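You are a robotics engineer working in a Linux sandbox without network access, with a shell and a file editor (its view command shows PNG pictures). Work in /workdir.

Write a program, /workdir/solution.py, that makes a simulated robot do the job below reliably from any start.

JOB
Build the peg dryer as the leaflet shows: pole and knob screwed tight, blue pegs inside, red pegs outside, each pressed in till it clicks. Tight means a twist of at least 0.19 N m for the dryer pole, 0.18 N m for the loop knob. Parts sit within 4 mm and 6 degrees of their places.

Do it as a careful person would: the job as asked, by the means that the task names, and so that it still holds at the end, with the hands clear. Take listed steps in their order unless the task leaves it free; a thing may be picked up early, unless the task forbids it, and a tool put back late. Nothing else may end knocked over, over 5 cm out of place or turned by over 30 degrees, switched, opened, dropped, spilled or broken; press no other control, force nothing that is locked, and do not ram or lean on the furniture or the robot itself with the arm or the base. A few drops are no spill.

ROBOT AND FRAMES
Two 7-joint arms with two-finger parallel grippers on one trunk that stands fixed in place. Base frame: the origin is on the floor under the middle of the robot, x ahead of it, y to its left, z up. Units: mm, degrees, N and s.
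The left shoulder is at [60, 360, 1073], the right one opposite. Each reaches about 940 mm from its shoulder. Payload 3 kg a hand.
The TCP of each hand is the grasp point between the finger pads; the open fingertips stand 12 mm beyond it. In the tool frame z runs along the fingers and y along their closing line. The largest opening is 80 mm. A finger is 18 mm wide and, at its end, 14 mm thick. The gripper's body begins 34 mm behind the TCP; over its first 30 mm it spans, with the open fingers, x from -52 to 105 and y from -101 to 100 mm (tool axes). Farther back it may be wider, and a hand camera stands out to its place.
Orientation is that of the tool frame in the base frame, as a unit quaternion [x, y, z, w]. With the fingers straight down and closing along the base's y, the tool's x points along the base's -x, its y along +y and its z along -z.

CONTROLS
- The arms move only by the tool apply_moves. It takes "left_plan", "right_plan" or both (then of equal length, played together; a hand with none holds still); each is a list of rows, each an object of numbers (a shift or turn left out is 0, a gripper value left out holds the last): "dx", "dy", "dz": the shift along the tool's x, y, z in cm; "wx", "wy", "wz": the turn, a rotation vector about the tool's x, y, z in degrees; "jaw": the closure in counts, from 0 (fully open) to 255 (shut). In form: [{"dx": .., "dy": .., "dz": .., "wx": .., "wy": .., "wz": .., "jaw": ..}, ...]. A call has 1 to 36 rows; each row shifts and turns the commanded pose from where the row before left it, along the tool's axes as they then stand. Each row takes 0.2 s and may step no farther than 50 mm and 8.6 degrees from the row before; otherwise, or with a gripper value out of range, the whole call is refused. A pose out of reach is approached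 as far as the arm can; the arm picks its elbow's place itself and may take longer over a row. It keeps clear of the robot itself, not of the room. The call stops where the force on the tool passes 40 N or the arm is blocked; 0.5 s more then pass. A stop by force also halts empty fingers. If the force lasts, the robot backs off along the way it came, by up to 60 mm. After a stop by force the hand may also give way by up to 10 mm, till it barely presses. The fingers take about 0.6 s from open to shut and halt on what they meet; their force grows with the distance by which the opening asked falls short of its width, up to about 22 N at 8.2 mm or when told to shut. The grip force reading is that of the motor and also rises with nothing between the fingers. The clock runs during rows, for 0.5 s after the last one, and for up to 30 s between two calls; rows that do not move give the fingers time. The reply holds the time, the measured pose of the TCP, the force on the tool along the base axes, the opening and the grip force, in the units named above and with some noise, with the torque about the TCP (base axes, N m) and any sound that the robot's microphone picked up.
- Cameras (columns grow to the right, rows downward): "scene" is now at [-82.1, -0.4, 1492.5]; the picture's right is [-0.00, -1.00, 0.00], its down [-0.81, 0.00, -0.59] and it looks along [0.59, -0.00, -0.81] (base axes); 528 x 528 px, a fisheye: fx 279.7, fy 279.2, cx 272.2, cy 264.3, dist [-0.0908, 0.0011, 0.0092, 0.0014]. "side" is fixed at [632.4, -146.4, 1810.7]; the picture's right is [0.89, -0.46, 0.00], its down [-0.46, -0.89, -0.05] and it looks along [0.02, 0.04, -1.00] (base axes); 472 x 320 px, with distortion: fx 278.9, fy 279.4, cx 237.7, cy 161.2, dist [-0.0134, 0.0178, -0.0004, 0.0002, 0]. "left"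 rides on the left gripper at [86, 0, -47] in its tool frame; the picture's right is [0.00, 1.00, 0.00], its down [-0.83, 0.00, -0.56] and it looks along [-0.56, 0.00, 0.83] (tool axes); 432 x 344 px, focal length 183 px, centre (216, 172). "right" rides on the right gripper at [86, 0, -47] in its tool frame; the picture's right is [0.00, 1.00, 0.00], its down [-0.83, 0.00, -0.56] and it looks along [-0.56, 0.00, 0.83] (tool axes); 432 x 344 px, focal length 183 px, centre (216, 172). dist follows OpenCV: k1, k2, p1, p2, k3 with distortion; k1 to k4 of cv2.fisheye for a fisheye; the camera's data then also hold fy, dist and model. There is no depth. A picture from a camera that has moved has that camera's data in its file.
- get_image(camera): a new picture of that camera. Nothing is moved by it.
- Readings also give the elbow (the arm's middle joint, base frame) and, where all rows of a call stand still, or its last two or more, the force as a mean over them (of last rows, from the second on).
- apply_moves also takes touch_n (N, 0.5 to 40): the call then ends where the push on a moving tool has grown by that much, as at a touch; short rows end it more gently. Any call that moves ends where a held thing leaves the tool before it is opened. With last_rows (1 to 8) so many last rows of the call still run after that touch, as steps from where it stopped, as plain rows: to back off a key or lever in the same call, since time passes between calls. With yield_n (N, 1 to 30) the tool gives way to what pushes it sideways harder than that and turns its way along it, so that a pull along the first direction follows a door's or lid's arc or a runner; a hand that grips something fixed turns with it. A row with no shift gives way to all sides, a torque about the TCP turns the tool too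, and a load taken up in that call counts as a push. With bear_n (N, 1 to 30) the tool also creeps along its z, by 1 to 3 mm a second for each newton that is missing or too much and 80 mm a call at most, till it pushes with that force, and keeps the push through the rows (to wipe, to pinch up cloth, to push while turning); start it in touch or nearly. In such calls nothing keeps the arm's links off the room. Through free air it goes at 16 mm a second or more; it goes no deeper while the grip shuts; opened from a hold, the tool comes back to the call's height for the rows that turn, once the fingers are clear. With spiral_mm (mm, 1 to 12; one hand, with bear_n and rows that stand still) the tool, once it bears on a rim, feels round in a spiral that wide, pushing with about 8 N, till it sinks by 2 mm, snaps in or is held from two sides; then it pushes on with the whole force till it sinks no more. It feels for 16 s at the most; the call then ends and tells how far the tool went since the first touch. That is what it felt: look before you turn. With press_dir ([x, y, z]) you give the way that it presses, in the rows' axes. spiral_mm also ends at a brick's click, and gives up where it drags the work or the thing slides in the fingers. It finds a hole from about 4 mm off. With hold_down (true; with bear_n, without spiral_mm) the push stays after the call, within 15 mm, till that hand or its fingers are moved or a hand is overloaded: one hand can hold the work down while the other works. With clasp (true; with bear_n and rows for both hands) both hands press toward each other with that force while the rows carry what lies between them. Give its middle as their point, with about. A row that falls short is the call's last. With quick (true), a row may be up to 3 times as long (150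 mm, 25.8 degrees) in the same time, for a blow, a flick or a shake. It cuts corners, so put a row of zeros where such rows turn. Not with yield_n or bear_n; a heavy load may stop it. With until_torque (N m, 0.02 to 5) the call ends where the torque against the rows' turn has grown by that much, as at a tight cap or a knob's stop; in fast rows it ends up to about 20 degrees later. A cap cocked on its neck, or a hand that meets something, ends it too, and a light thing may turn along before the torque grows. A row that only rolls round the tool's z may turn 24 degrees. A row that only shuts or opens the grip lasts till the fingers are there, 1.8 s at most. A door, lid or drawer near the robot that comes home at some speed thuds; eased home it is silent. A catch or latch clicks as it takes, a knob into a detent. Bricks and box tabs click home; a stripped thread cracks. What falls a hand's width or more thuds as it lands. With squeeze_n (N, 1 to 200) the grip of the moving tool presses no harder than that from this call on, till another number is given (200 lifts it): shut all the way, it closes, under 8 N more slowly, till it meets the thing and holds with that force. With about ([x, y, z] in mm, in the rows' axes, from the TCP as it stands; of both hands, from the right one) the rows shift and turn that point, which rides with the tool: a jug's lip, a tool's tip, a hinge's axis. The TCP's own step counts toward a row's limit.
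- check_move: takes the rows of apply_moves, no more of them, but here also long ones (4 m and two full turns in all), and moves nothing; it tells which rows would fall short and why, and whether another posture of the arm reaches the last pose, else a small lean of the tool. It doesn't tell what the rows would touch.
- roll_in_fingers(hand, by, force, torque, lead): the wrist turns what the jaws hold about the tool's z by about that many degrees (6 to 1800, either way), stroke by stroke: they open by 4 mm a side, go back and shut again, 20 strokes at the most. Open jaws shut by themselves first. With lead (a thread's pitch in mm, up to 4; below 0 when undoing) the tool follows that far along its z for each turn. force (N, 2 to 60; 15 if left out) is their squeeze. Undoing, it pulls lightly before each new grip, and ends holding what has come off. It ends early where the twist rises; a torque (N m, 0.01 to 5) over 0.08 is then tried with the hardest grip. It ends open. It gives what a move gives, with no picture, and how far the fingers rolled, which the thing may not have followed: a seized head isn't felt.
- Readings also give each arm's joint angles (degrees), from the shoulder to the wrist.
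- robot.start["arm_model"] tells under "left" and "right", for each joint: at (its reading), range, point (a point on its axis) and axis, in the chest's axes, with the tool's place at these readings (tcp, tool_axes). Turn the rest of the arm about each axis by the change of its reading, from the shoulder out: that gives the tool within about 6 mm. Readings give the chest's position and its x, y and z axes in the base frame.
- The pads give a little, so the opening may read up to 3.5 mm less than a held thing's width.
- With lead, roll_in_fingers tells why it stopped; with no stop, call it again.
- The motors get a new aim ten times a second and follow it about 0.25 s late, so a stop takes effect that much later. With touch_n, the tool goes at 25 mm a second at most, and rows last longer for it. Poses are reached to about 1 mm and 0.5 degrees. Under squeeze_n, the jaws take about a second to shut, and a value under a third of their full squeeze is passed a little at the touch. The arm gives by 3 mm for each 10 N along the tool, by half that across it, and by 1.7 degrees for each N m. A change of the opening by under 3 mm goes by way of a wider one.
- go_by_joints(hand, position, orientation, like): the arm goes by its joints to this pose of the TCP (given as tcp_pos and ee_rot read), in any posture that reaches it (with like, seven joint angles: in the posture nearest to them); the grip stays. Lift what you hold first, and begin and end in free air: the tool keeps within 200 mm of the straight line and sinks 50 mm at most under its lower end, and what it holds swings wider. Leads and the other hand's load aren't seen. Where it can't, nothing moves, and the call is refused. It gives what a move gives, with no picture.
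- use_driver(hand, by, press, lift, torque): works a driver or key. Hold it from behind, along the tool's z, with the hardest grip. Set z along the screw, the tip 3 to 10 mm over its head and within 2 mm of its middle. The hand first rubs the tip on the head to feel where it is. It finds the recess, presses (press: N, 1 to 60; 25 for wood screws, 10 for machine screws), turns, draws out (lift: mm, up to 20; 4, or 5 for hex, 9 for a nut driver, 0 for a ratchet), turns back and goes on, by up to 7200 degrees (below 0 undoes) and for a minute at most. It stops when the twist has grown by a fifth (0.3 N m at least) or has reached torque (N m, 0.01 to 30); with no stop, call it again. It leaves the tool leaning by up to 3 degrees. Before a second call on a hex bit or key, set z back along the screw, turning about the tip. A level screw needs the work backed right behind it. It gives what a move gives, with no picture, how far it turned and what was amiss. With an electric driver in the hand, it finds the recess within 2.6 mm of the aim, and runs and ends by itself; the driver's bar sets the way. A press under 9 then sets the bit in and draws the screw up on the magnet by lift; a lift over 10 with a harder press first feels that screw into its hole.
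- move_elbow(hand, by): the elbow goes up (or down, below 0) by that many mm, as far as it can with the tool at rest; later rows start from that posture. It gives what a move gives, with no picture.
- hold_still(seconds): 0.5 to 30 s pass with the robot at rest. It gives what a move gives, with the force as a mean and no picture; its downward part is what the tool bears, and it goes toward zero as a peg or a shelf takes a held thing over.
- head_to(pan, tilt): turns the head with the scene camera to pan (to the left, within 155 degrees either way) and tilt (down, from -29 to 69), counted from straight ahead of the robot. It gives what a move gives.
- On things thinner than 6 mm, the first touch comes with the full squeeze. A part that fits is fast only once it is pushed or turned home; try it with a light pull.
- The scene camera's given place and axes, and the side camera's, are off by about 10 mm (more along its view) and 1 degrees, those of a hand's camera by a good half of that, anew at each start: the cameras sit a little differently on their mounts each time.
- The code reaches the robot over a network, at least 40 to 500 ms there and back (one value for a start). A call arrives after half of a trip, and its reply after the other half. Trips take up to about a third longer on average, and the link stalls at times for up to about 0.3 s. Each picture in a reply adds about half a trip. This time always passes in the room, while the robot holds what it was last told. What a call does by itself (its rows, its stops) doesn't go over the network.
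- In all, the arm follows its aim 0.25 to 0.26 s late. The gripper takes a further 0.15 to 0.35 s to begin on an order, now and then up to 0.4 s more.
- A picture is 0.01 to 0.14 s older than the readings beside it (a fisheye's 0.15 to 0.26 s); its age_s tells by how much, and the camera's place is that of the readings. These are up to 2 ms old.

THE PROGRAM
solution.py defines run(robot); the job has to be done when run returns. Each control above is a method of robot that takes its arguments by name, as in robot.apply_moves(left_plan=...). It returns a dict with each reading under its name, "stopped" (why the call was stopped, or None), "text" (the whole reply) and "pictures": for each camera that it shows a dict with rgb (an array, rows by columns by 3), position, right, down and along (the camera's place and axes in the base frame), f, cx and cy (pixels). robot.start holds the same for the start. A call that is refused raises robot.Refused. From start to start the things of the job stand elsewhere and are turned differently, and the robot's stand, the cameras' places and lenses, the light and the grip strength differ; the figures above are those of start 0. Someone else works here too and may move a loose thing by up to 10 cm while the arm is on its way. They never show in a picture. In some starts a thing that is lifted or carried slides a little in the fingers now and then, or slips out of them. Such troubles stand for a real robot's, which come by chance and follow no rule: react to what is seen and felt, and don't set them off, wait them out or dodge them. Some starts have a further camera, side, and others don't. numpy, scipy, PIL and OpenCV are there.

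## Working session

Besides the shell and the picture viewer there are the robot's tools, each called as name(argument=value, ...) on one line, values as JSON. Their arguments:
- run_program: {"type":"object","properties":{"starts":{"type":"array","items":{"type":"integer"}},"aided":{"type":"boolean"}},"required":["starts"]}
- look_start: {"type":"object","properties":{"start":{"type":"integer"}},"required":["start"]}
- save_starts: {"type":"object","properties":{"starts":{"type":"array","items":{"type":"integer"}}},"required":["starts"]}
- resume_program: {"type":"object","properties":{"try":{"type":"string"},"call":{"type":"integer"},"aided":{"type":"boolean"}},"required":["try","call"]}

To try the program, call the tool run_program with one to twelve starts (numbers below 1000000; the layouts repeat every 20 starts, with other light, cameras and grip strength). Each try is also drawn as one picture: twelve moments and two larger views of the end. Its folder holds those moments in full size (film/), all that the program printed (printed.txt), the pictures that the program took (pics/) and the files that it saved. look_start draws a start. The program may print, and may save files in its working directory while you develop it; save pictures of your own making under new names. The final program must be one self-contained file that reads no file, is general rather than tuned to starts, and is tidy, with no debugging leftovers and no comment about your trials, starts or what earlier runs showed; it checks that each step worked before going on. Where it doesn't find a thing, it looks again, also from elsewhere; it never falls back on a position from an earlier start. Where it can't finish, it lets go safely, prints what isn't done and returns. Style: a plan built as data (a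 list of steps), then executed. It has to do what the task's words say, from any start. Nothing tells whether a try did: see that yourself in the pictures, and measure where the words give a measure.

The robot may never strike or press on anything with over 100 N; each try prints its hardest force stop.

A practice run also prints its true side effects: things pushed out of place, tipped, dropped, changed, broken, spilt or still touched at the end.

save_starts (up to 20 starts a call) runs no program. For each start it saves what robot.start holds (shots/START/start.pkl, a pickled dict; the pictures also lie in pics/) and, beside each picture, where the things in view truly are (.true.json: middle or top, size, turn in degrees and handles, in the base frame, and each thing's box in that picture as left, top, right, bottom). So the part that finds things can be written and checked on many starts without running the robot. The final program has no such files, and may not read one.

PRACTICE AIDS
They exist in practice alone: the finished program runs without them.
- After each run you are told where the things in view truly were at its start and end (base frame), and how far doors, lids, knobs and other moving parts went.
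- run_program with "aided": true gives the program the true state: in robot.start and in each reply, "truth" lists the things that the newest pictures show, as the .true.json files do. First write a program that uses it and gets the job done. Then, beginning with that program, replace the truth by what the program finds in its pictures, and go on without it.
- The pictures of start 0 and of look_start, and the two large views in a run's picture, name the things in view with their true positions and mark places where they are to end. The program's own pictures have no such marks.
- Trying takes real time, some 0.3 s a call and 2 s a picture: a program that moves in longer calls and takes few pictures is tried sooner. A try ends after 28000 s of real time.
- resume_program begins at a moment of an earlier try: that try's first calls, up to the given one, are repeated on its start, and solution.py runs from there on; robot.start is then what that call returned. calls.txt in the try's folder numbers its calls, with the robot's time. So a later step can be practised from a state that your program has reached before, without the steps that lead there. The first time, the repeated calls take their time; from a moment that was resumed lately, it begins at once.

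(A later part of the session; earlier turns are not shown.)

```bash
cd /workdir; cat src/b_vision.py src/c_hand.py
```

```text
# ----------------------------------------------------------------------------------------
# Vision

TILE = 60
Sighting = namedtuple("Sighting", "view body points pixels normals sides weights")


class View:
    """A picture of a hand camera, with the bodies that rode on the hand at that moment."""

    def __init__(self, hand, picture, nominal, riders):
        self.hand, self.nominal, self.riders = hand, nominal, riders
        self.focal, self.centre = picture["f"], np.array([picture["cx"], picture["cy"]]) - 0.5
        self.rgb = cv2.GaussianBlur(np.asarray(picture["rgb"], np.float32), (0, 0), 0.6)
        self.size = np.array(self.rgb.shape[1::-1])
        red, green, blue = cv2.split(self.rgb)
        total, least, most = red + green + blue + 24, self.rgb.min(2) + 8, self.rgb.max(2) + 8
        self.colours = {"teal": np.maximum(green - red, 0) / total / 0.12,
                        "red": np.maximum(red - 2 * green + np.minimum(blue, red / 2), 0) / total / 0.16,
                        "blue": np.maximum(blue - green, 0) / total / 0.10,
                        "white": (np.log(least) + least / most) / 0.35}

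    @property
    def pose(self):
        return self.nominal @ self.hand.mount

    def project(self, points):
        local = moved(inv(self.pose), points)
        return local[..., :2] / np.maximum(local[..., 2:], 1.0) * self.focal + self.centre

    def rays(self, pixels):
        return np.c_[(pixels - self.centre) / self.focal, np.ones(len(pixels))] @ self.pose[:3, :3].T

    def inside(self, pixels, margin=3):
        return ((pixels > margin) & (pixels < self.size - 1 - margin)).all(-1)

    def sample(self, image, pixels):
        pixels = pixels.astype(np.float32)
        return cv2.remap(image, pixels[..., 0], pixels[..., 1], cv2.INTER_LINEAR, borderMode=cv2.BORDER_REPLICATE)

    def edges(self, body, others):
        """The body's visible edge points; for each, a step of one pixel across the edge, and
        whether that step leads out of the body's outline (1), into it (-1) or neither (0)."""
        eye = place_of(self.pose)
        local_eye = moved(inv(body.pose), eye[None])[0]
        rows = np.vstack([solid.edges(local_eye) for solid in body.shape.solids])
        points, along = moved(body.pose, rows[:, :3]), rows[:, 3:] @ body.pose[:3, :3].T
        keep = self.inside(self.project(points)) & ~body.hides(eye, points)
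        points, along = points[keep], along[keep]
        across = np.cross(along, points - eye)
        across /= norm(across, axis=1)[:, None] + 1e-9
        across *= ((points - eye) @ self.pose[:3, 2])[:, None] / self.focal
        keep = np.ones(len(points), bool)
        for other in [*others, *self.riders]:
            if other is not body:
                for side in (-2, 2) if other.kind == "gripper" else (0,):
                    keep &= ~other.hides(eye, points + side * across)
        points, across = points[keep], across[keep]
        sides = body.hides(eye, points - 1.5 * across, True).astype(int) - body.hides(eye, points + 1.5 * across, True)
        return points, across, sides

    def scores(self, body, others, moves, width, by_colour=True):
        """How well the picture shows the body after each of the moves (up to 1), judged by the contrast
        width mm to both sides of its edges: in its own colour along the outline, or in any colour."""
        points, across, sides = self.edges(body, others)
        if by_colour:
            points, across = points[sides != 0], (across * sides[:, None])[sides != 0]
        if len(points) < 10:
            return np.zeros(len(moves))
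        across = across * np.maximum(1.3, width / norm(across, axis=1))[:, None]
        every = len(points) // (60 if by_colour else 120) + 1
        inner, outer = (self.project(moved(moves, (points + s * across)[::every])) for s in (-1, 1))
        if by_colour:
            image = self.colours[body.shape.colour]
            contrast = np.clip(self.sample(image, inner) - self.sample(image, outer), -1, 1)
        else:
            a, b = self.sample(self.rgb, inner), self.sample(self.rgb, outer)
            contrast = np.tanh(norm(a - b, axis=2) / (0.1 * (a + b).mean(2) + 12))
        return (contrast * self.inside(inner)).mean(1)

    def shows(self, body, others):
        """The share of the body that is in the picture and not behind the hand or another part."""
        points, eye = body.points[::4], place_of(self.pose)
        seen = self.inside(self.project(points))
        for other in [other for other in others if other.shape.colour] + self.riders:
            if other is not body:
                seen &= ~other.hides(eye, points)
        return seen.mean()

    def sight(self, body, others, reach):
        """Finds the body's edges in the picture, up to reach pixels from where they should be."""
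        points, across, sides = self.edges(body, others)
        if not len(points):
            return None
        pixels = self.project(points)
        along = self.project(points + np.cross(across, self.rays(pixels))) - pixels
        normals = np.c_[-along[:, 1], along[:, 0]] / (norm(along, axis=1)[:, None] + 1e-9)
        normals *= np.sign((normals * (self.project(points + across) - pixels)).sum(1))[:, None]
        offsets = steps(reach + 1, 0.25)
        profile = self.sample(self.rgb, pixels[:, None] + offsets[:, None] * normals[:, None])
        slope, offsets = norm(profile[:, 4:] - profile[:, :-4], axis=2), offsets[2:-2]
        left, middle, right = slope[:, :-2], slope[:, 1:-1], slope[:, 2:]
        peaks = middle * (middle >= left) * (middle > right) * np.exp(-0.5 * (offsets[1:-1] / reach) ** 2)
        best = np.arange(len(points)), peaks.argmax(1)
        left, middle, right = left[best], middle[best], right[best]
        found = offsets[1:-1][best[1]] + 0.125 * (left - right) / np.minimum(left - 2 * middle + right, -1e-6)
        weights = np.clip((middle - 3) / 12, 0, 1) * (peaks[best] > 0)
        return Sighting(self, body, moved(inv(body.pose), points),
                        pixels + np.where(weights > 0, found, 0)[:, None] * normals, normals, sides, weights)


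def misses(sighting):
    """How far each edge point of the model lies from the edge in the picture, in pixels."""
    view, body = sighting.view, sighting.body
    return ((view.project(moved(body.pose, sighting.points)) - sighting.pixels) * sighting.normals).sum(1)


class Freedom:
    """A way in which bodies may move together: the spreads of three shifts and three turns along the
    frame's axes.  Without bodies it stands for the camera on its mount."""

    def __init__(self, bodies, frame, spread):
        self.bodies, self.frame, self.spread = bodies, frame, np.maximum(spread, 1e-3)
        self.used = np.zeros(6)

    def slopes(self, sighting, points, pull):
        if self.bodies and sighting.body not in self.bodies:
            return np.zeros((len(points), 6))
        frame, sign = (self.frame, 1) if self.bodies else (sighting.view.pose, -1)
        axes = frame[:3, :3]
        return sign * np.hstack([pull @ axes, np.radians(np.cross(points - place_of(frame), pull) @ axes)])

    def take(self, step, hand):
        self.used += step
        motion = shift(*step[:3]) @ turn(*step[3:])
        for body in self.bodies:
            body.pose = about(self.frame, motion) @ body.pose
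        if not self.bodies:
            hand.mount = hand.mount @ motion

    def scan(self, views, others, rows, width, by_colour=True, judges=None):
        """Takes the row of shifts and turns after which the pictures show the bodies best, and returns its score."""
        moves = about(self.frame, motions(rows))
        scores = np.mean([view.scores(body, others, moves, width, by_colour)
                          for view in views for body in judges or self.bodies], 0)
        best = np.argmax(scores - 0.01 * norm((self.used + rows) / self.spread, axis=1))
        self.take(rows[best], views[0].hand)
        return scores[best]


def adjust(sightings, freedoms, scale):
    """Robust least squares that lays the models' edges on the sighted ones.  Each outline may
    also look a little swollen or shrunk."""
    count = 6 * len(freedoms)
    stiffness = np.r_[np.concatenate([f.spread for f in freedoms]), np.full(len(sightings), 0.2)] ** -2.0
    for _ in range(3):
        matrix = np.diag(stiffness)
        gradient = stiffness * np.r_[np.concatenate([f.used for f in freedoms]), np.zeros(len(sightings))]
        for index, seen in enumerate(sightings):
            camera, points = seen.view.pose, moved(seen.body.pose, seen.points)
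            local = moved(inv(camera), points)
            pull = np.c_[seen.normals, -(seen.normals * local[:, :2]).sum(1) / local[:, 2]]
            pull = (pull * seen.view.focal / local[:, 2:]) @ camera[:3, :3].T
            slopes = np.zeros((len(points), len(stiffness)))
            slopes[:, :count] = np.hstack([f.slopes(seen, points, pull) for f in freedoms])
            slopes[:, count + index] = seen.sides
            error = misses(seen)
            weighted = slopes.T * seen.weights / (1 + (error / scale) ** 2) / 0.7 ** 2
            matrix += weighted @ slopes
            gradient += weighted @ error
        step = -np.linalg.solve(matrix, gradient)
        for index, freedom in enumerate(freedoms):
            freedom.take(step[6 * index:6 * index + 6], sightings[0].view.hand)


def fit(views, bodies, freedoms, others, reaches=(3, 2, 1.5, 1.25)):
    """Refines the bodies' poses.  Returns, for each body, the share of its outline that the pictures bear out."""
    sightings = []
    for reach in reaches:
        sightings = [view.sight(body, others, reach) for view in views for body in bodies]
        sightings = [seen for seen in sightings if seen]
        if sightings:
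            adjust(sightings, freedoms, reach / 3)
    support = {}
    for body in bodies:
        borne = [((np.abs(misses(s)) < 0.8) & (s.weights > 0.1))[s.sides != 0] for s in sightings if s.body is body]
        support[body] = sum(b.sum() for b in borne) / max(12, sum(len(b) for b in borne))
    return support


def sight_frame(view, point):
    """A frame at the point whose z runs along the line of sight."""
    ray = moved(inv(view.pose), point[None])[0]
    axis = np.cross([0, 0, 1], ray / norm(ray))
    frame = view.pose @ turn(*np.degrees(axis * np.arcsin(norm(axis)) / (norm(axis) + 1e-9)))
    frame[:3, 3] = point
    return frame


def fit_mount(views, bodies, others):
    """Finds how the camera sits on its hand, from pictures of bodies that stand on one table.
    Returns by how much that table is higher than was thought."""
    sightings, rows = [], grid(steps(20, 2), steps(20, 2), steps(16, 8))
    for view, body in itertools.product(views, bodies):
        if view.shows(body, others) > 0.6 * max(v.shows(body, others) for v in views):
            home = body.pose
            Freedom([body], sight_frame(view, body.middle), [10] * 6).scan([view], others, rows, 2)
            if fit([view], [body], [Freedom([body], body.pose, [3, 3, 3, 0, 0, 3])], others)[body] > 0.55:
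                sightings.append(view.sight(body, others, 1.5))
            body.pose = home
    if len({seen.view for seen in sightings}) < 4:
        raise Trouble("too few good pictures to adjust the camera")
    table = Freedom(bodies, np.eye(4), [0, 0, 20, 0, 0, 0])
    freedoms = [Freedom([], None, [8, 8, 8, 1, 1, 1]), table]
    freedoms += [Freedom([b], b.pose, [20, 20, 0.2, 0, 0, 10 * (b.shape.period > 0)]) for b in bodies]
    for scale in (10, 3, 1):
        adjust(sightings, freedoms, scale)
    if np.median(list(fit(views, bodies, freedoms, others, (2, 1.5, 1.25)).values())) < 0.55:
        raise Trouble("the pictures don't agree on how the camera sits")
    return table.used[2]


def search(views, kind, rests, spots, others):
    """Bodies of a kind that the pictures show near the spots, with their scores, best first.
    A rest is a pose in which such a body may lie at the origin, and the turn after which that repeats."""
    shape, guesses = SHAPES[kind], []
    patch = grid(steps(40, 5), steps(40, 5))[:, :3]
    for view, (rest, period), spot in itertools.product(views, rests, spots):
        pixels = view.project(patch + [*spot, moved(rest, shape.middle[None])[0, 2]])
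        tint = view.sample(view.colours[shape.colour], pixels[None])[0][view.inside(pixels)]
        if len(tint) > 30 and np.ptp(tint) > 0.9:
            rows = grid(steps(TILE / 2, 5), steps(TILE / 2, 5), wz=steps(18 * (period > 0), 9))
            for yaw in np.arange(0, max(period, 1), 45):
                body = Body(kind, shift(*spot) @ turn(z=yaw) @ rest)
                score = Freedom([body], shift(*spot), [100] * 6).scan([view], others, rows, 4)
                if score > 0.35 and not overlaps(body, others):
                    guesses.append((score, body, period))
    found = []
    for _, body, period in sorted(guesses, key=lambda guess: -guess[0])[:40]:
        shares = np.array([view.shows(body, others) for view in views])
        showing = [view for view, share in zip(views, shares) if share >= 0.7 * shares.max()]
        frame = shift(*body.middle)
        Freedom([body], frame, [10] * 6).scan(
            showing, others, grid(steps(6, 1.5), steps(6, 1.5), wz=steps(6 * (period > 0), 2)), 2)
        score = np.mean([Freedom([body.copy()], frame, [10] * 6).scan([view], others, grid(steps(3, 1), steps(3, 1)), 1.5)
                         for view in showing])
        found.append((score * min(1, shares.max() / 0.6), body))
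    return sorted(found, key=lambda item: -item[0])


def overlaps(body, others):
    """Whether the body would stand where one of the other parts does."""
    return any(other.shape.colour and norm(other.middle - body.middle) < other.shape.radius + body.shape.radius
               and min(a.distance(moved(b.pose, b.shape.core)).min() for a, b in ((body, other), (other, body))) < -1
               for other in others)


# ----------------------------------------------------------------------------------------
# Arms

CAMERA = shift(85.8, 0, -47.45) @ turn(y=-34.2) @ turn(z=90)
ROW_KEYS = ("dx", "dy", "dz", "wx", "wy", "wz")
STRETCH = 713
WRIST_TURN = 156


class Hand:
    """One arm with its gripper and camera.  aim is the commanded pose and pose the measured one;
    load is the part in the fingers and hold its pose in the tool frame."""

    def __init__(self, robot, side):
        self.robot, self.side, self.sign = robot, side, 1 if side == "left" else -1
        self.shoulder = np.array(robot.start["chest position"]) + [60, 360 * self.sign, 0]
        self.mount, self.load, self.hold, self.gripped = np.eye(4), None, None, None
        self.read(robot.start)
        self.aim = self.pose
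        self.offset = place_of(self.pose @ CAMERA) - robot.start["pictures"][side]["position"]

    def read(self, reply):
        self.pose = shift(*reply[self.side + "_tcp_pos"])
        self.pose[:3, :3] = Rotation.from_quat(reply[self.side + "_ee_rot"]).as_matrix()
        self.force, self.torque = (np.array(reply[self.side + key]) for key in ("_ft_force", "_torque"))
        self.width, self.text = reply[self.side + "_width"], reply["text"]
        if self.load:
            self.load.pose = self.pose @ self.hold

    def look(self):
        picture = self.robot.get_image(camera=self.side)["pictures"][self.side]
        self.offset += 0.15 * np.clip(place_of(self.pose @ CAMERA) - picture["position"] - self.offset, -0.5, 0.5)
        nominal = shift(*(picture["position"] + self.offset))
        axes = np.array([picture[key] for key in ("right", "down", "along")]).T
        nominal[:3, :3] = Rotation.from_matrix(axes).as_matrix()
        tool = nominal @ inv(CAMERA)
        riders = [Body("gripper", tool, gripper_shape(round(self.width)))]
        return View(self, picture, nominal, riders + ([self.load.copy(tool @ self.hold)] if self.load else []))

    def bearing(self, point):
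        return np.degrees(np.arctan2(point[1] - self.shoulder[1], point[0] - self.shoulder[0]))

    def split(self, pose):
        """The tool's lean as a rotation vector, its yaw, and that yaw as counted from the wrist's middle."""
        upright = pose @ turn(y=180)
        middle = self.bearing(place_of(pose) - 207 * pose[:3, 2]) - 45 * self.sign
        twist = wrap(yaw_of(upright) - middle)
        return rotvec(upright @ turn(z=-middle - twist)), middle + twist, twist

    def wrist(self, pose):
        axis = pose[:3, 2]
        flange = place_of(pose) - 207 * axis
        back = self.shoulder - flange
        back -= axis * (back @ axis)
        return flange + 88 * back / norm(back)

    def slack(self, pose):
        """What the arm has to spare at the pose: mm of stretch, or degrees of a wrist joint."""
        forearm = self.wrist(pose) - self.shoulder
        bend = np.degrees(np.arccos(forearm @ pose[:3, 2] / norm(forearm)))
        return min(STRETCH - norm(forearm), norm(forearm) - 300, WRIST_TURN - abs(self.split(pose)[2]), bend - 35)

    def between(self, start, end, pace):
        (lean, yaw, _), (last_lean, last_yaw, _) = self.split(start), self.split(end)
        way = place_of(end) - place_of(start)
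        count = int(max(norm(way) / pace, np.hypot(last_yaw - yaw, norm(last_lean - lean)) / 7.8)) + 1
        return [shift(*(place_of(start) + part * way)) @ turn(*(lean + part * (last_lean - lean)))
                @ down(yaw + part * (last_yaw - yaw)) for part in np.arange(1, count + 1) / count]

    def play(self, rows, end, **options):
        """Sends the rows, which lead to the pose end.  Returns whether a touch or a torque ended them early."""
        start = self.aim
        reply = self.robot.apply_moves(**{self.side + "_plan": rows}, **options)
        self.read(reply)
        stopped, miss = reply["stopped"] or "", place_of(self.pose) - place_of(end)
        if "row's line" in stopped:
            way = place_of(end) - place_of(start)
            self.aim = shift(*(way * (miss @ way) / (way @ way + 1e-9))) @ end
        elif stopped or "out of reach" in self.text:
            self.aim = self.pose
        else:
            self.aim = shift(*(0.25 * miss * (norm(self.force) < 2.5))) @ end
        if "left the tool" in stopped:
            self.load = None
            raise Trouble("the part slipped out of the fingers")
        if stopped and "asked" not in stopped:
            raise Trouble(stopped)
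        if "out of reach" in self.text and norm(miss) > 4:
            raise Trouble("a pose was out of reach")
        return bool(stopped)

    def move(self, *goals, pace=40, width=None, rest=0, **options):
        """Straight moves through the goals, pace mm a row (one number, or one for each goal)."""
        poses = [self.aim]
        for goal, length in zip(goals, np.broadcast_to(pace, len(goals))):
            poses += self.between(poses[-1], goal, length)
        poses += poses[-1:] * rest
        relative = [inv(a) @ b for a, b in zip(poses, poses[1:])]
        rows = [dict(zip(ROW_KEYS, np.r_[place_of(step) / 10, rotvec(step)].tolist())) for step in relative]
        if width is not None:
            rows[0]["jaw"] = jaw_for(width)
        for first in range(0, len(rows), 36):
            if self.play(rows[first:first + 36], poses[min(first + 36, len(rows))], **options):
                return True
        return False

    def settle(self, goal):
        """Goes to a nearby pose and makes up for what the arm is still off by."""
        for _ in range(3):
            self.move(goal, pace=8, rest=1)
            if norm(place_of(self.pose) - place_of(goal)) < 0.6:
                break

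    def roll(self, angle, pitch=0.0, **options):
        """Turns about the tool's axis, clockwise from above, and follows a thread of that pitch."""
        count = int(abs(angle) / 20) + 1
        rows = [{"wz": angle / count, "dz": pitch * angle / 3600 / count}] * count
        return self.play(rows, self.aim @ turn(z=angle) @ shift(z=pitch * angle / 360), **options)

    def fingers(self, width):
        self.play([{"jaw": jaw_for(width)}], self.aim)

    def twist(self, readings):
        """The mean torque against a clockwise turn."""
        total = 0.0
        for _ in range(readings):
            self.play([{"dx": 0.0}], self.aim)
            total += self.torque[2]
        return total / readings


def jaw_for(width):
    return int(round(255 * (1 - width / 80)))


class Clutter:
    """What a hand has to keep off: points on the bodies' edges, and the table."""

    def __init__(self, hand, bodies, table, width, loaded=True):
        self.hand, self.table = hand, table
        points = np.vstack([np.zeros((1, 3))] + [body.points for body in bodies])
        self.points = points[np.unique(np.round(points / 5), axis=0, return_index=True)[1]]
        self.riders = [Body("gripper", np.eye(4), gripper_shape(round(width)))]
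        if loaded and hand.load:
            self.riders.append(hand.load.copy(hand.hold))

    def gap(self, pose, below=30.0):
        """The room round hand, load and forearm, up to 30 mm.  What lies more than below mm under them is left out."""
        wrist, gaps = self.hand.wrist(pose), [30.0]
        for rider in self.riders:
            body = rider.copy(pose @ rider.pose)
            lowest = body.points[:, 2].min()
            near = self.points[self.points[:, 2] > lowest - below]
            near = near[norm(near - body.middle, axis=1) < body.shape.radius + 30]
            gaps += [body.distance(near).min()] if len(near) else []
            gaps += [lowest - self.table] if lowest - self.table < below else []
        high = self.points[self.points[:, 2] > wrist[2] - 95]
        if len(high):
            back = (self.hand.shoulder - wrist) / norm(self.hand.shoulder - wrist)
            along = np.clip((high - wrist) @ back, -60, 250)
            gaps.append(norm(high - wrist - along[:, None] * back, axis=1).min() - 62)
        return min(gaps)

    def cost(self, poses):
        """How awkward the poses are to work at; infinite if they are out of reach or touch something."""
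        slack = min(self.hand.slack(pose) for pose in poses)
        gap = min(self.gap(pose, below=0.5) for pose in poses) if slack > 0 else 0
        return 0.5 * max(0, 20 - slack) + 2 * max(0, 15 - gap) if gap > 1.5 else np.inf

    def route(self, goal):
        """The shortest of some simple ways to the goal that stays clear and within reach, as a list of poses."""
        hand, start = self.hand, self.hand.aim
        margin = min(16, self.gap(start) - 1, self.gap(goal) - 1)
        least_slack = min(-2, hand.slack(start) - 2)
        home = (hand.shoulder - place_of(goal)) * [1, 1, 0]
        ways = []
        for rise, fall, pull in itertools.product(range(0, 300, 30), range(0, 300, 30), (0, 90, 180)):
            first, last = shift(z=rise) @ start, shift(z=fall) @ goal
            halfway = hand.between(first, last, 20) if pull else []
            way = [first] * (rise > 0) + [shift(*(pull * home / norm(home))) @ p for p in halfway[len(halfway) // 2:][:1]]
            way += [last] * (fall > 0) + [goal]
            corners = np.array([place_of(pose) for pose in [start] + way])
            if corners[:, 2].max() < self.table + 380:
                ways.append((norm(np.diff(corners, axis=0), axis=1).sum(), way))
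        legs = {}

        def is_clear(a, b):
            key = a.tobytes() + b.tobytes()
            if key not in legs:
                poses = hand.between(a, b, 14)
                poses = poses[2::3] + poses[1::3] + poses[::3]
                legs[key] = all(hand.slack(pose) > least_slack and self.gap(pose) > margin for pose in poses)
            return legs[key]

        for _, way in sorted(ways, key=lambda item: item[0]):
            if all(is_clear(a, b) for a, b in zip([start] + way, way)):
                return way
        raise Trouble("there is no clear way")
```

```bash
cd /workdir; sed -n 1,330p src/d_job.py
```

```text
# ----------------------------------------------------------------------------------------
# The job

TABLE_HEIGHT = 750
WORK_SPOT = np.array([660, -30])
STANDOFF = 60
TIGHT, TIGHT_ENOUGH = 0.29, 0.22
RACK_HEIGHT = 62

# Height of the fingertips on the upright part, its width there, the opening to take it with, how far to lift it,
# and how high above the table it waits.
Grip = namedtuple("Grip", "tips width opening lift stand")
GRIPS = {
    "foot": Grip(15.5, 28, 48, 8, 0),
    "dish": Grip(4.5, 3.5, 26, 30, 0),
    "pole": Grip(153, 12, 34, 35, 8),
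    "hub": Grip(14, 56, 80, 30, 0),
    "arm": Grip(18.5, 22, 38, 35, 3),
    "disc": Grip(1.5, 54, 78, 30, 0),
    "knob": Grip(3, 30, 50, 30, 0),
    "blue peg": Grip(55.5, 20, 34, 74, 8),
    "red peg": Grip(55.5, 20, 34, 74, 8),
}

# A part's place: the part it goes on, the pose of the opening in that part's frame, how far the new part's
# origin ends below that opening, how far above its end it begins to go in, and how far above its end it may stop.
Seat = namedtuple("Seat", "name kind onto mouth depth entry play pitch", defaults=[0])

# Sideways tries, along and across the camera's direction, where a part catches on the way in.
NUDGES = [(0, 0), (0.8, 0), (-0.8, 0), (0, 0.7), (0, -0.7), (1.7, 0), (-1.7, 0), (1, 1), (-1, -1), (1, -1), (-1, 1),
          (2.6, 0), (-2.6, 0), (0, 1.6), (0, -1.6)]


def styles(kind):
    """The ways to grip an upright part, as a cost and a tool pose in the part's frame."""
    leans = (0,) if kind in ("pole", "knob", "arm") else (0, 15, 30)
    spots = {"dish": [(0, 68.2), (0, -68.2)], "arm": [(18, 0)]}.get(kind, [(0, 0)])
    return [(0.8 * lean, shift(*spot, GRIPS[kind].tips + 12 * np.cos(np.radians(lean)) + 9 * np.sin(np.radians(lean)))
             @ down(0, lean)) for lean in leans for spot in spots]


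def spins(period):
    return [turn(z=angle) for angle in range(0, 360, period or 15)]


def viewpoint(target, yaw, pitch, distance):
    """The tool pose from which the camera looks straight at the target."""
    return shift(*target) @ down(yaw, pitch) @ shift(*-place_of(CAMERA @ shift(z=distance)))


class Job:
    def __init__(self, robot):
        self.hands = {side: Hand(robot, side) for side in ("left", "right")}
        self.hand = None
        self.table, self.tables = TABLE_HEIGHT, {}
        self.loose, self.fixtures, self.built = [], [], {}
        self.tight = set()

    @property
    def bodies(self):
        return self.loose + self.fixtures + list(self.built.values())

    # Getting about

    def clutter(self, width, without=(), loaded=True):
        return Clutter(self.hand, [b for b in self.bodies if b not in without], self.table, width, loaded)

    def travel(self, goal, width=None):
        way = self.clutter(max(self.hand.width, width or 0)).route(goal)
        self.hand.move(*way, width=width, rest=2)

    def park(self, hand):
        return shift(470, 400 * hand.sign, self.table + 300) @ down(0)

    def begin(self):
        for hand in self.hands.values():
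            rest = self.park(hand)
            hand.move(shift(z=max(0, rest[2, 3] - hand.aim[2, 3])) @ hand.aim, rest, width=80)

    def take_over(self, side):
        """Parks the other hand.  Each arm has its own idea of the table's height."""
        if self.hand is not self.hands[side]:
            if self.hand:
                self.travel(self.park(self.hand))
            self.hand = self.hands[side]
            self.raise_table(self.tables.get(side, self.table) - self.table)

    def raise_table(self, rise):
        self.table += rise
        for body in self.bodies:
            body.pose = shift(z=rise) @ body.pose

    def look_round(self, target, stations):
        """Pictures of the target from those stations (wrist turn, pitch, distance, sideways shift) that can be reached."""
        hand, views = self.hand, []
        clutter = self.clutter(80)
        for twist, pitch, distance, aside in stations:
            yaw = hand.bearing(target) - hand.sign * (45 + twist)
            poses = [viewpoint(target, yaw, pitch, distance + more) @ shift(y=aside) for more in (0, 30, 60, 90)]
            poses = [pose for pose in poses if hand.slack(pose) > 3 and clutter.gap(pose) > 20]
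            if poses:
                self.travel(poses[0], 80)
                views.append(hand.look())
        return views

    # Finding the parts

    def overview(self, stations):
        views = []
        for x, y, height, yaw in stations:
            self.travel(shift(x, y * self.hand.sign, self.table + height) @ down(yaw * self.hand.sign, 8), 80)
            views.append(self.hand.look())
        return views

    def spots(self, near=None, reach=150):
        spots = [np.array(spot) for spot in itertools.product(range(540, 961, TILE), range(-600, 601, TILE))]
        return [spot for spot in spots if norm(spot - self.hand.shoulder[:2]) < 880
                and (near is None or norm(spot - near[:2]) < reach)]

    def find(self, views, kind, count, spots):
        """Adds up to count parts of a kind to the known ones, and returns those."""
        shape, others, found = SHAPES[kind], self.bodies, []
        rest = shift(-shape.middle[0], 0, self.table + GRIPS[kind].stand)
        if "peg" in kind:
            others = others + [Body("rack", shift(750, 0, self.table), Shape([box(500, 1300, (0, RACK_HEIGHT))]))]
        for score, body in search(views, kind, [(rest, min(shape.period, 180))], spots, others):
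            if len(found) < count and score > 0.6 and not overlaps(body, self.bodies):
                if kind == "arm":
                    self.tell_ends(views, body)
                found.append(body)
                self.loose.append(body)
        return found

    def tell_ends(self, views, arm):
        """An arm's outline is nearly the same either way round; its holes tell which way it lies."""
        rivals = [arm.copy(), arm.copy(about(shift(*arm.middle), turn(z=180)) @ arm.pose)]
        rows, others = grid(steps(3, 1), steps(3, 1), wz=steps(2, 1)), [b for b in self.bodies if b is not arm]
        scores = [sum(Freedom([rival.copy()], shift(*arm.middle), [10] * 6).scan([view], others, rows, 1, False)
                      for view in views) for rival in rivals]
        arm.pose = rivals[int(np.argmax(scores))].pose

    def survey(self, wanted, marks):
        """Finds this hand's parts, then adjusts its camera on them."""
        self.loose = [part for part in self.loose if part.kind not in wanted]
        for stations in ([(540, 170, 280, 0), (540, 340, 280, 0)], [(620, 90, 260, 25), (620, 400, 260, -25)],
                         [(600, -20, 290, 0), (680, 250, 280, 0)]):
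            views = self.overview(stations)
            for kind, count in wanted.items():
                count -= sum(part.kind == kind for part in self.loose)
                if count:
                    self.find(views, kind, count, self.spots())
            parts = [part for part in self.loose if part.kind in wanted]
            if len(parts) == sum(wanted.values()):
                break
        else:
            raise Trouble("not all parts are to be seen")
        self.place_rack()
        target = np.mean([part.middle + [0, 0, part.shape.height / 2] for part in parts if part.kind in marks], 0)
        views += self.look_round(target, [(-125, 0, 160, 0), (-45, 25, 180, 50), (-45, -22, 180, -50),
                                          (40, 15, 150, 0), (40, 0, 230, 70), (130, 0, 160, 0)])
        rise = fit_mount(views, parts, self.bodies)
        for body in self.bodies:
            if body not in parts:
                body.pose = shift(z=rise) @ body.pose
        self.table = self.tables[self.hand.side] = self.table + rise
        self.place_rack()

    def place_rack(self):
        heads = np.float32([part.middle[:2] for part in self.loose if "peg" in part.kind])
        if len(heads):
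            centre, (length, width), yaw = cv2.minAreaRect(heads)
            shape = Shape([box(length + 44, width + 44, (0, RACK_HEIGHT))])
            self.fixtures = [Body("rack", shift(*centre, self.table) @ turn(z=yaw), shape)]

    def locate(self, part, view, reach):
        """Measures a loose part anew.  If it is gone, it is looked for nearby and the step starts afresh."""
        others, home, turning = self.bodies, part.pose, part.shape.period > 0
        results = []
        for span, bonus in ((0, 0.05), (reach, 0)):
            part.pose = home
            freedom = Freedom([part], shift(*part.middle), [5, 5, 0.2, 0, 0, 5 * turning])
            freedom.scan([view], others, grid(steps(span, 1.5), steps(span, 1.5), wz=steps(span * turning, 1.5)), 1.5)
            support = fit([view], [part], [freedom], others)[part]
            score = freedom.scan([view], others, grid(), 1.5)
            results.append((support + score + bonus, min(support, score), part.pose))
        _, quality, part.pose = max(results, key=lambda result: result[0])
        if quality > 0.45:
            return norm(place_of(part.pose) - place_of(home))
        self.loose.remove(part)
        self.find([view], part.kind, 1, self.spots(place_of(home)))
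        raise Trouble("the %s is no longer where it was" % part.kind)

    def next_part(self, kind):
        """The loose part of that kind which is nearest to the work, looked for again if none is known."""
        for stations in ([], [(540, 170, 280, 0), (540, 340, 280, 0)], [(620, 90, 290, 25), (620, 400, 260, -25)]):
            if stations:
                self.find(self.overview(stations), kind, 1, self.spots())
            parts = [part for part in self.loose if part.kind == kind]
            if parts:
                return min(parts, key=lambda part: norm(part.middle[:2] - WORK_SPOT))
        raise Trouble("no %s is to be seen" % kind)

    # Watching the dryer and the part in the fingers

    def track_dryer(self, views, rise=0.05):
        """Measures all that is built so far.  Hub and arms have play until the knob is tight."""
        built, others = self.built, self.bodies
        everything = list(built.values())
        base = built.get("dish", built["foot"])
        whole = Freedom(everything, built["foot"].pose, [1.5, 1.5, rise, 0, 0, 0])
        if any(view.shows(base, others) > 0.15 for view in views):
            if whole.scan(views, others, grid(steps(9, 1.5), steps(9, 1.5)), 1.5, judges=[base]) < 0.35:
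                self.refind_dryer(views, base)
        freedoms, give = [whole], 0.15 if "knob" in self.tight else 1
        freedoms += [Freedom([b], b.pose, [0.5, 0.5, 0.2, 0, 0, 0]) for b in everything if b.kind in ("foot", "dish")]
        if "hub" in built:
            hub = built["hub"]
            cross = Freedom([b for b in everything if b.kind not in ("foot", "dish", "pole")], shift(*hub.middle),
                            [0.3, 0.3, 0.1, 2 * give, 2 * give, 6])
            judges = [b for b in everything if b.kind in ("hub", "arm")]
            cross.scan(views, others, grid(wz=steps(24, 0.75)), 1.5, judges=judges)
            freedoms.append(cross)
        for name, body in built.items():
            if body.kind == "arm":
                pegs = [built[seat.name] for seat in SEATS.values() if seat.onto == name and seat.name in built]
                arm = Freedom([body] + pegs, body.pose @ shift(z=17), [0.3, 0.3, 0.2, 1.5 * give, 3 * give, 1.5])
                arm.scan(views, others, grid(wy=steps(8 * give, 1), wz=steps(3, 1)), 1, False, [body])
                freedoms.append(arm)
            elif body.kind in ("disc", "knob"):
                freedoms.append(Freedom([body], body.pose, [0.3, 0.3, 0.5, 0.5, 0.5, 0]))
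        fit(views, [b for b in everything if b.kind != "knob" and "peg" not in b.kind], freedoms, others)
        self.table += whole.used[2]

    def refind_dryer(self, views, base):
        others = [body for body in self.bodies if body not in self.built.values()]
        found = search(views, base.kind, [(shift(z=base.pose[2, 3]), 0)], self.spots(base.middle), others)
        if not found or found[0][0] < 0.4:
            raise Trouble("the dryer is not to be seen")
        way = shift(*(found[0][1].middle - base.middle)[:2])
        for body in self.built.values():
            body.pose = way @ body.pose
        raise Trouble("the dryer has moved")

    def study(self):
        """Measures the dryer from several sides, with the hand that is to work on it."""
        top = max(body.points[:, 2].max() for body in self.built.values())
        target = [*self.built["foot"].middle[:2], top - 50]
        views = self.look_round(target, [(-90, 0, 190, 0), (0, 10, 190, 0), (100, 0, 190, 0)])
        if len(views) < 2:
            raise Trouble("the dryer can't be looked at")
        self.track_dryer(views, rise=1)
        self.track_dryer(views, rise=1)

    def check_load(self, view):
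        """Measures the part in the fingers, which may have slid since it was gripped."""
        hand, (gripper, part), others = self.hand, view.riders, self.bodies
        part.pose = gripper.pose @ hand.gripped
        before = view.project(part.points)
        freedom = Freedom([part], gripper.pose, [3, 0.4, 3, 1, 4, 1])
        freedom.scan([view], others, grid(x=steps(10, 1), z=steps(12, 1), wy=steps(15, 1.5)), 0.8, False)
        slid = np.median(norm(view.project(part.points) - before, axis=1)[view.inside(before)]) > 2.5
        if not slid:
            part.pose = gripper.pose @ hand.gripped
            freedom = Freedom([part], gripper.pose, [0.4, 0.3, 0.4, 0.5, 0.7, 0.5])
        support = fit([view], [part], [freedom], others)[part]
        if support < 0.35 or hand.width < GRIPS[part.kind].width - 4.5:
            raise Trouble("the %s is not properly in the fingers" % part.kind)
        hand.hold = inv(gripper.pose) @ part.pose
        if slid:
            hand.gripped = hand.hold

    # Handling the parts

    def seat_pose(self, seat):
        """Where the part is to end, upright."""
        if not seat.onto:
            return self.work_spot()
        mouth = self.built[seat.onto].pose @ seat.mouth
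        yaw = self.hands["right"].bearing(place_of(mouth)) - 48 if seat.kind == "hub" else yaw_of(mouth)
        return shift(*place_of(mouth)) @ turn(z=yaw) @ shift(z=-seat.depth)

    def work_spot(self):
        """A free place for the foot where both arms reach all round the dryer."""
        points = np.vstack([body.points[:, :2] for body in self.bodies if body.kind != "foot"])
        spots = WORK_SPOT + grid(np.arange(0, 60, 5), steps(80, 5))[:, :2]
        costs = [norm(spot - WORK_SPOT) + 10 * max(0, 96 - norm(points - spot, axis=1).min()) for spot in spots]
        return shift(*spots[np.argmin(costs)], self.table)

    def best_spin(self, seat, hold, yaw, without=()):
        """The cost of the best way to turn the held part at its seat, and that turn."""
        hand, pose = self.hand, self.seat_pose(seat)
        clutter, options = self.clutter(GRIPS[seat.kind].opening, without, loaded=False), []
        for spin in spins(0 if seat.pitch else SHAPES[seat.kind].period):
            tool = pose @ spin @ inv(hold)
            _, tool_yaw, twist = hand.split(tool)
            cost = clutter.cost([tool, shift(z=seat.entry + 28) @ tool])
            options.append((cost + (-twist / 10 if seat.pitch else abs(tool_yaw - yaw) / 25), spin))
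        return min(options, key=lambda option: option[0])

    def best_grasp(self, part, grasps):
        """The cost of the best of the grasps, given in the part's frame, and that grasp."""
        clutter, yaw = self.clutter(GRIPS[part.kind].opening, [part]), self.hand.split(self.hand.aim)[1]
        costs = [clutter.cost([part.pose @ grasp @ shift(z=-back) for back in (0, STANDOFF / 2, STANDOFF)])
                 + abs(self.hand.split(part.pose @ grasp)[1] - yaw) / 25 for grasp in grasps]
        return min(costs), grasps[int(np.argmin(costs))]

    def plan_grasp(self, part, seat):
        options = []
        for cost, style in styles(part.kind):
            if not options or cost < min(option[0] for option in options):
                taking, grasp = self.best_grasp(part, [spin @ style for spin in spins(part.shape.period)])
                if np.isfinite(taking):
                    yaw = self.hand.split(part.pose @ grasp)[1]
                    options.append((cost + taking + self.best_spin(seat, inv(grasp), yaw, [part])[0], grasp))
        options = [option for option in options if np.isfinite(option[0])]
        return min(options, key=lambda option: option[0])[1] if options else None

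    def pick(self, part, grasp, opening, lift):
        hand = self.hand
        self.travel(part.pose @ grasp @ shift(z=-STANDOFF), opening)
        if self.locate(part, hand.look(), 15) > 3:
            self.travel(part.pose @ grasp @ shift(z=-STANDOFF))
            self.locate(part, hand.look(), 6)
        goal = part.pose @ grasp
        if hand.move(goal @ shift(z=-5), goal, pace=(5, 2), rest=1, touch_n=5):
            short = norm(place_of(hand.pose) - place_of(goal))
            hand.move(hand.aim @ shift(z=-1 if short < 4 else -STANDOFF + short), pace=10, rest=1)
            if short >= 4:
                raise Trouble("the fingers met something on the way to the %s" % part.kind)
        self.locate(part, hand.look(), 6)
```

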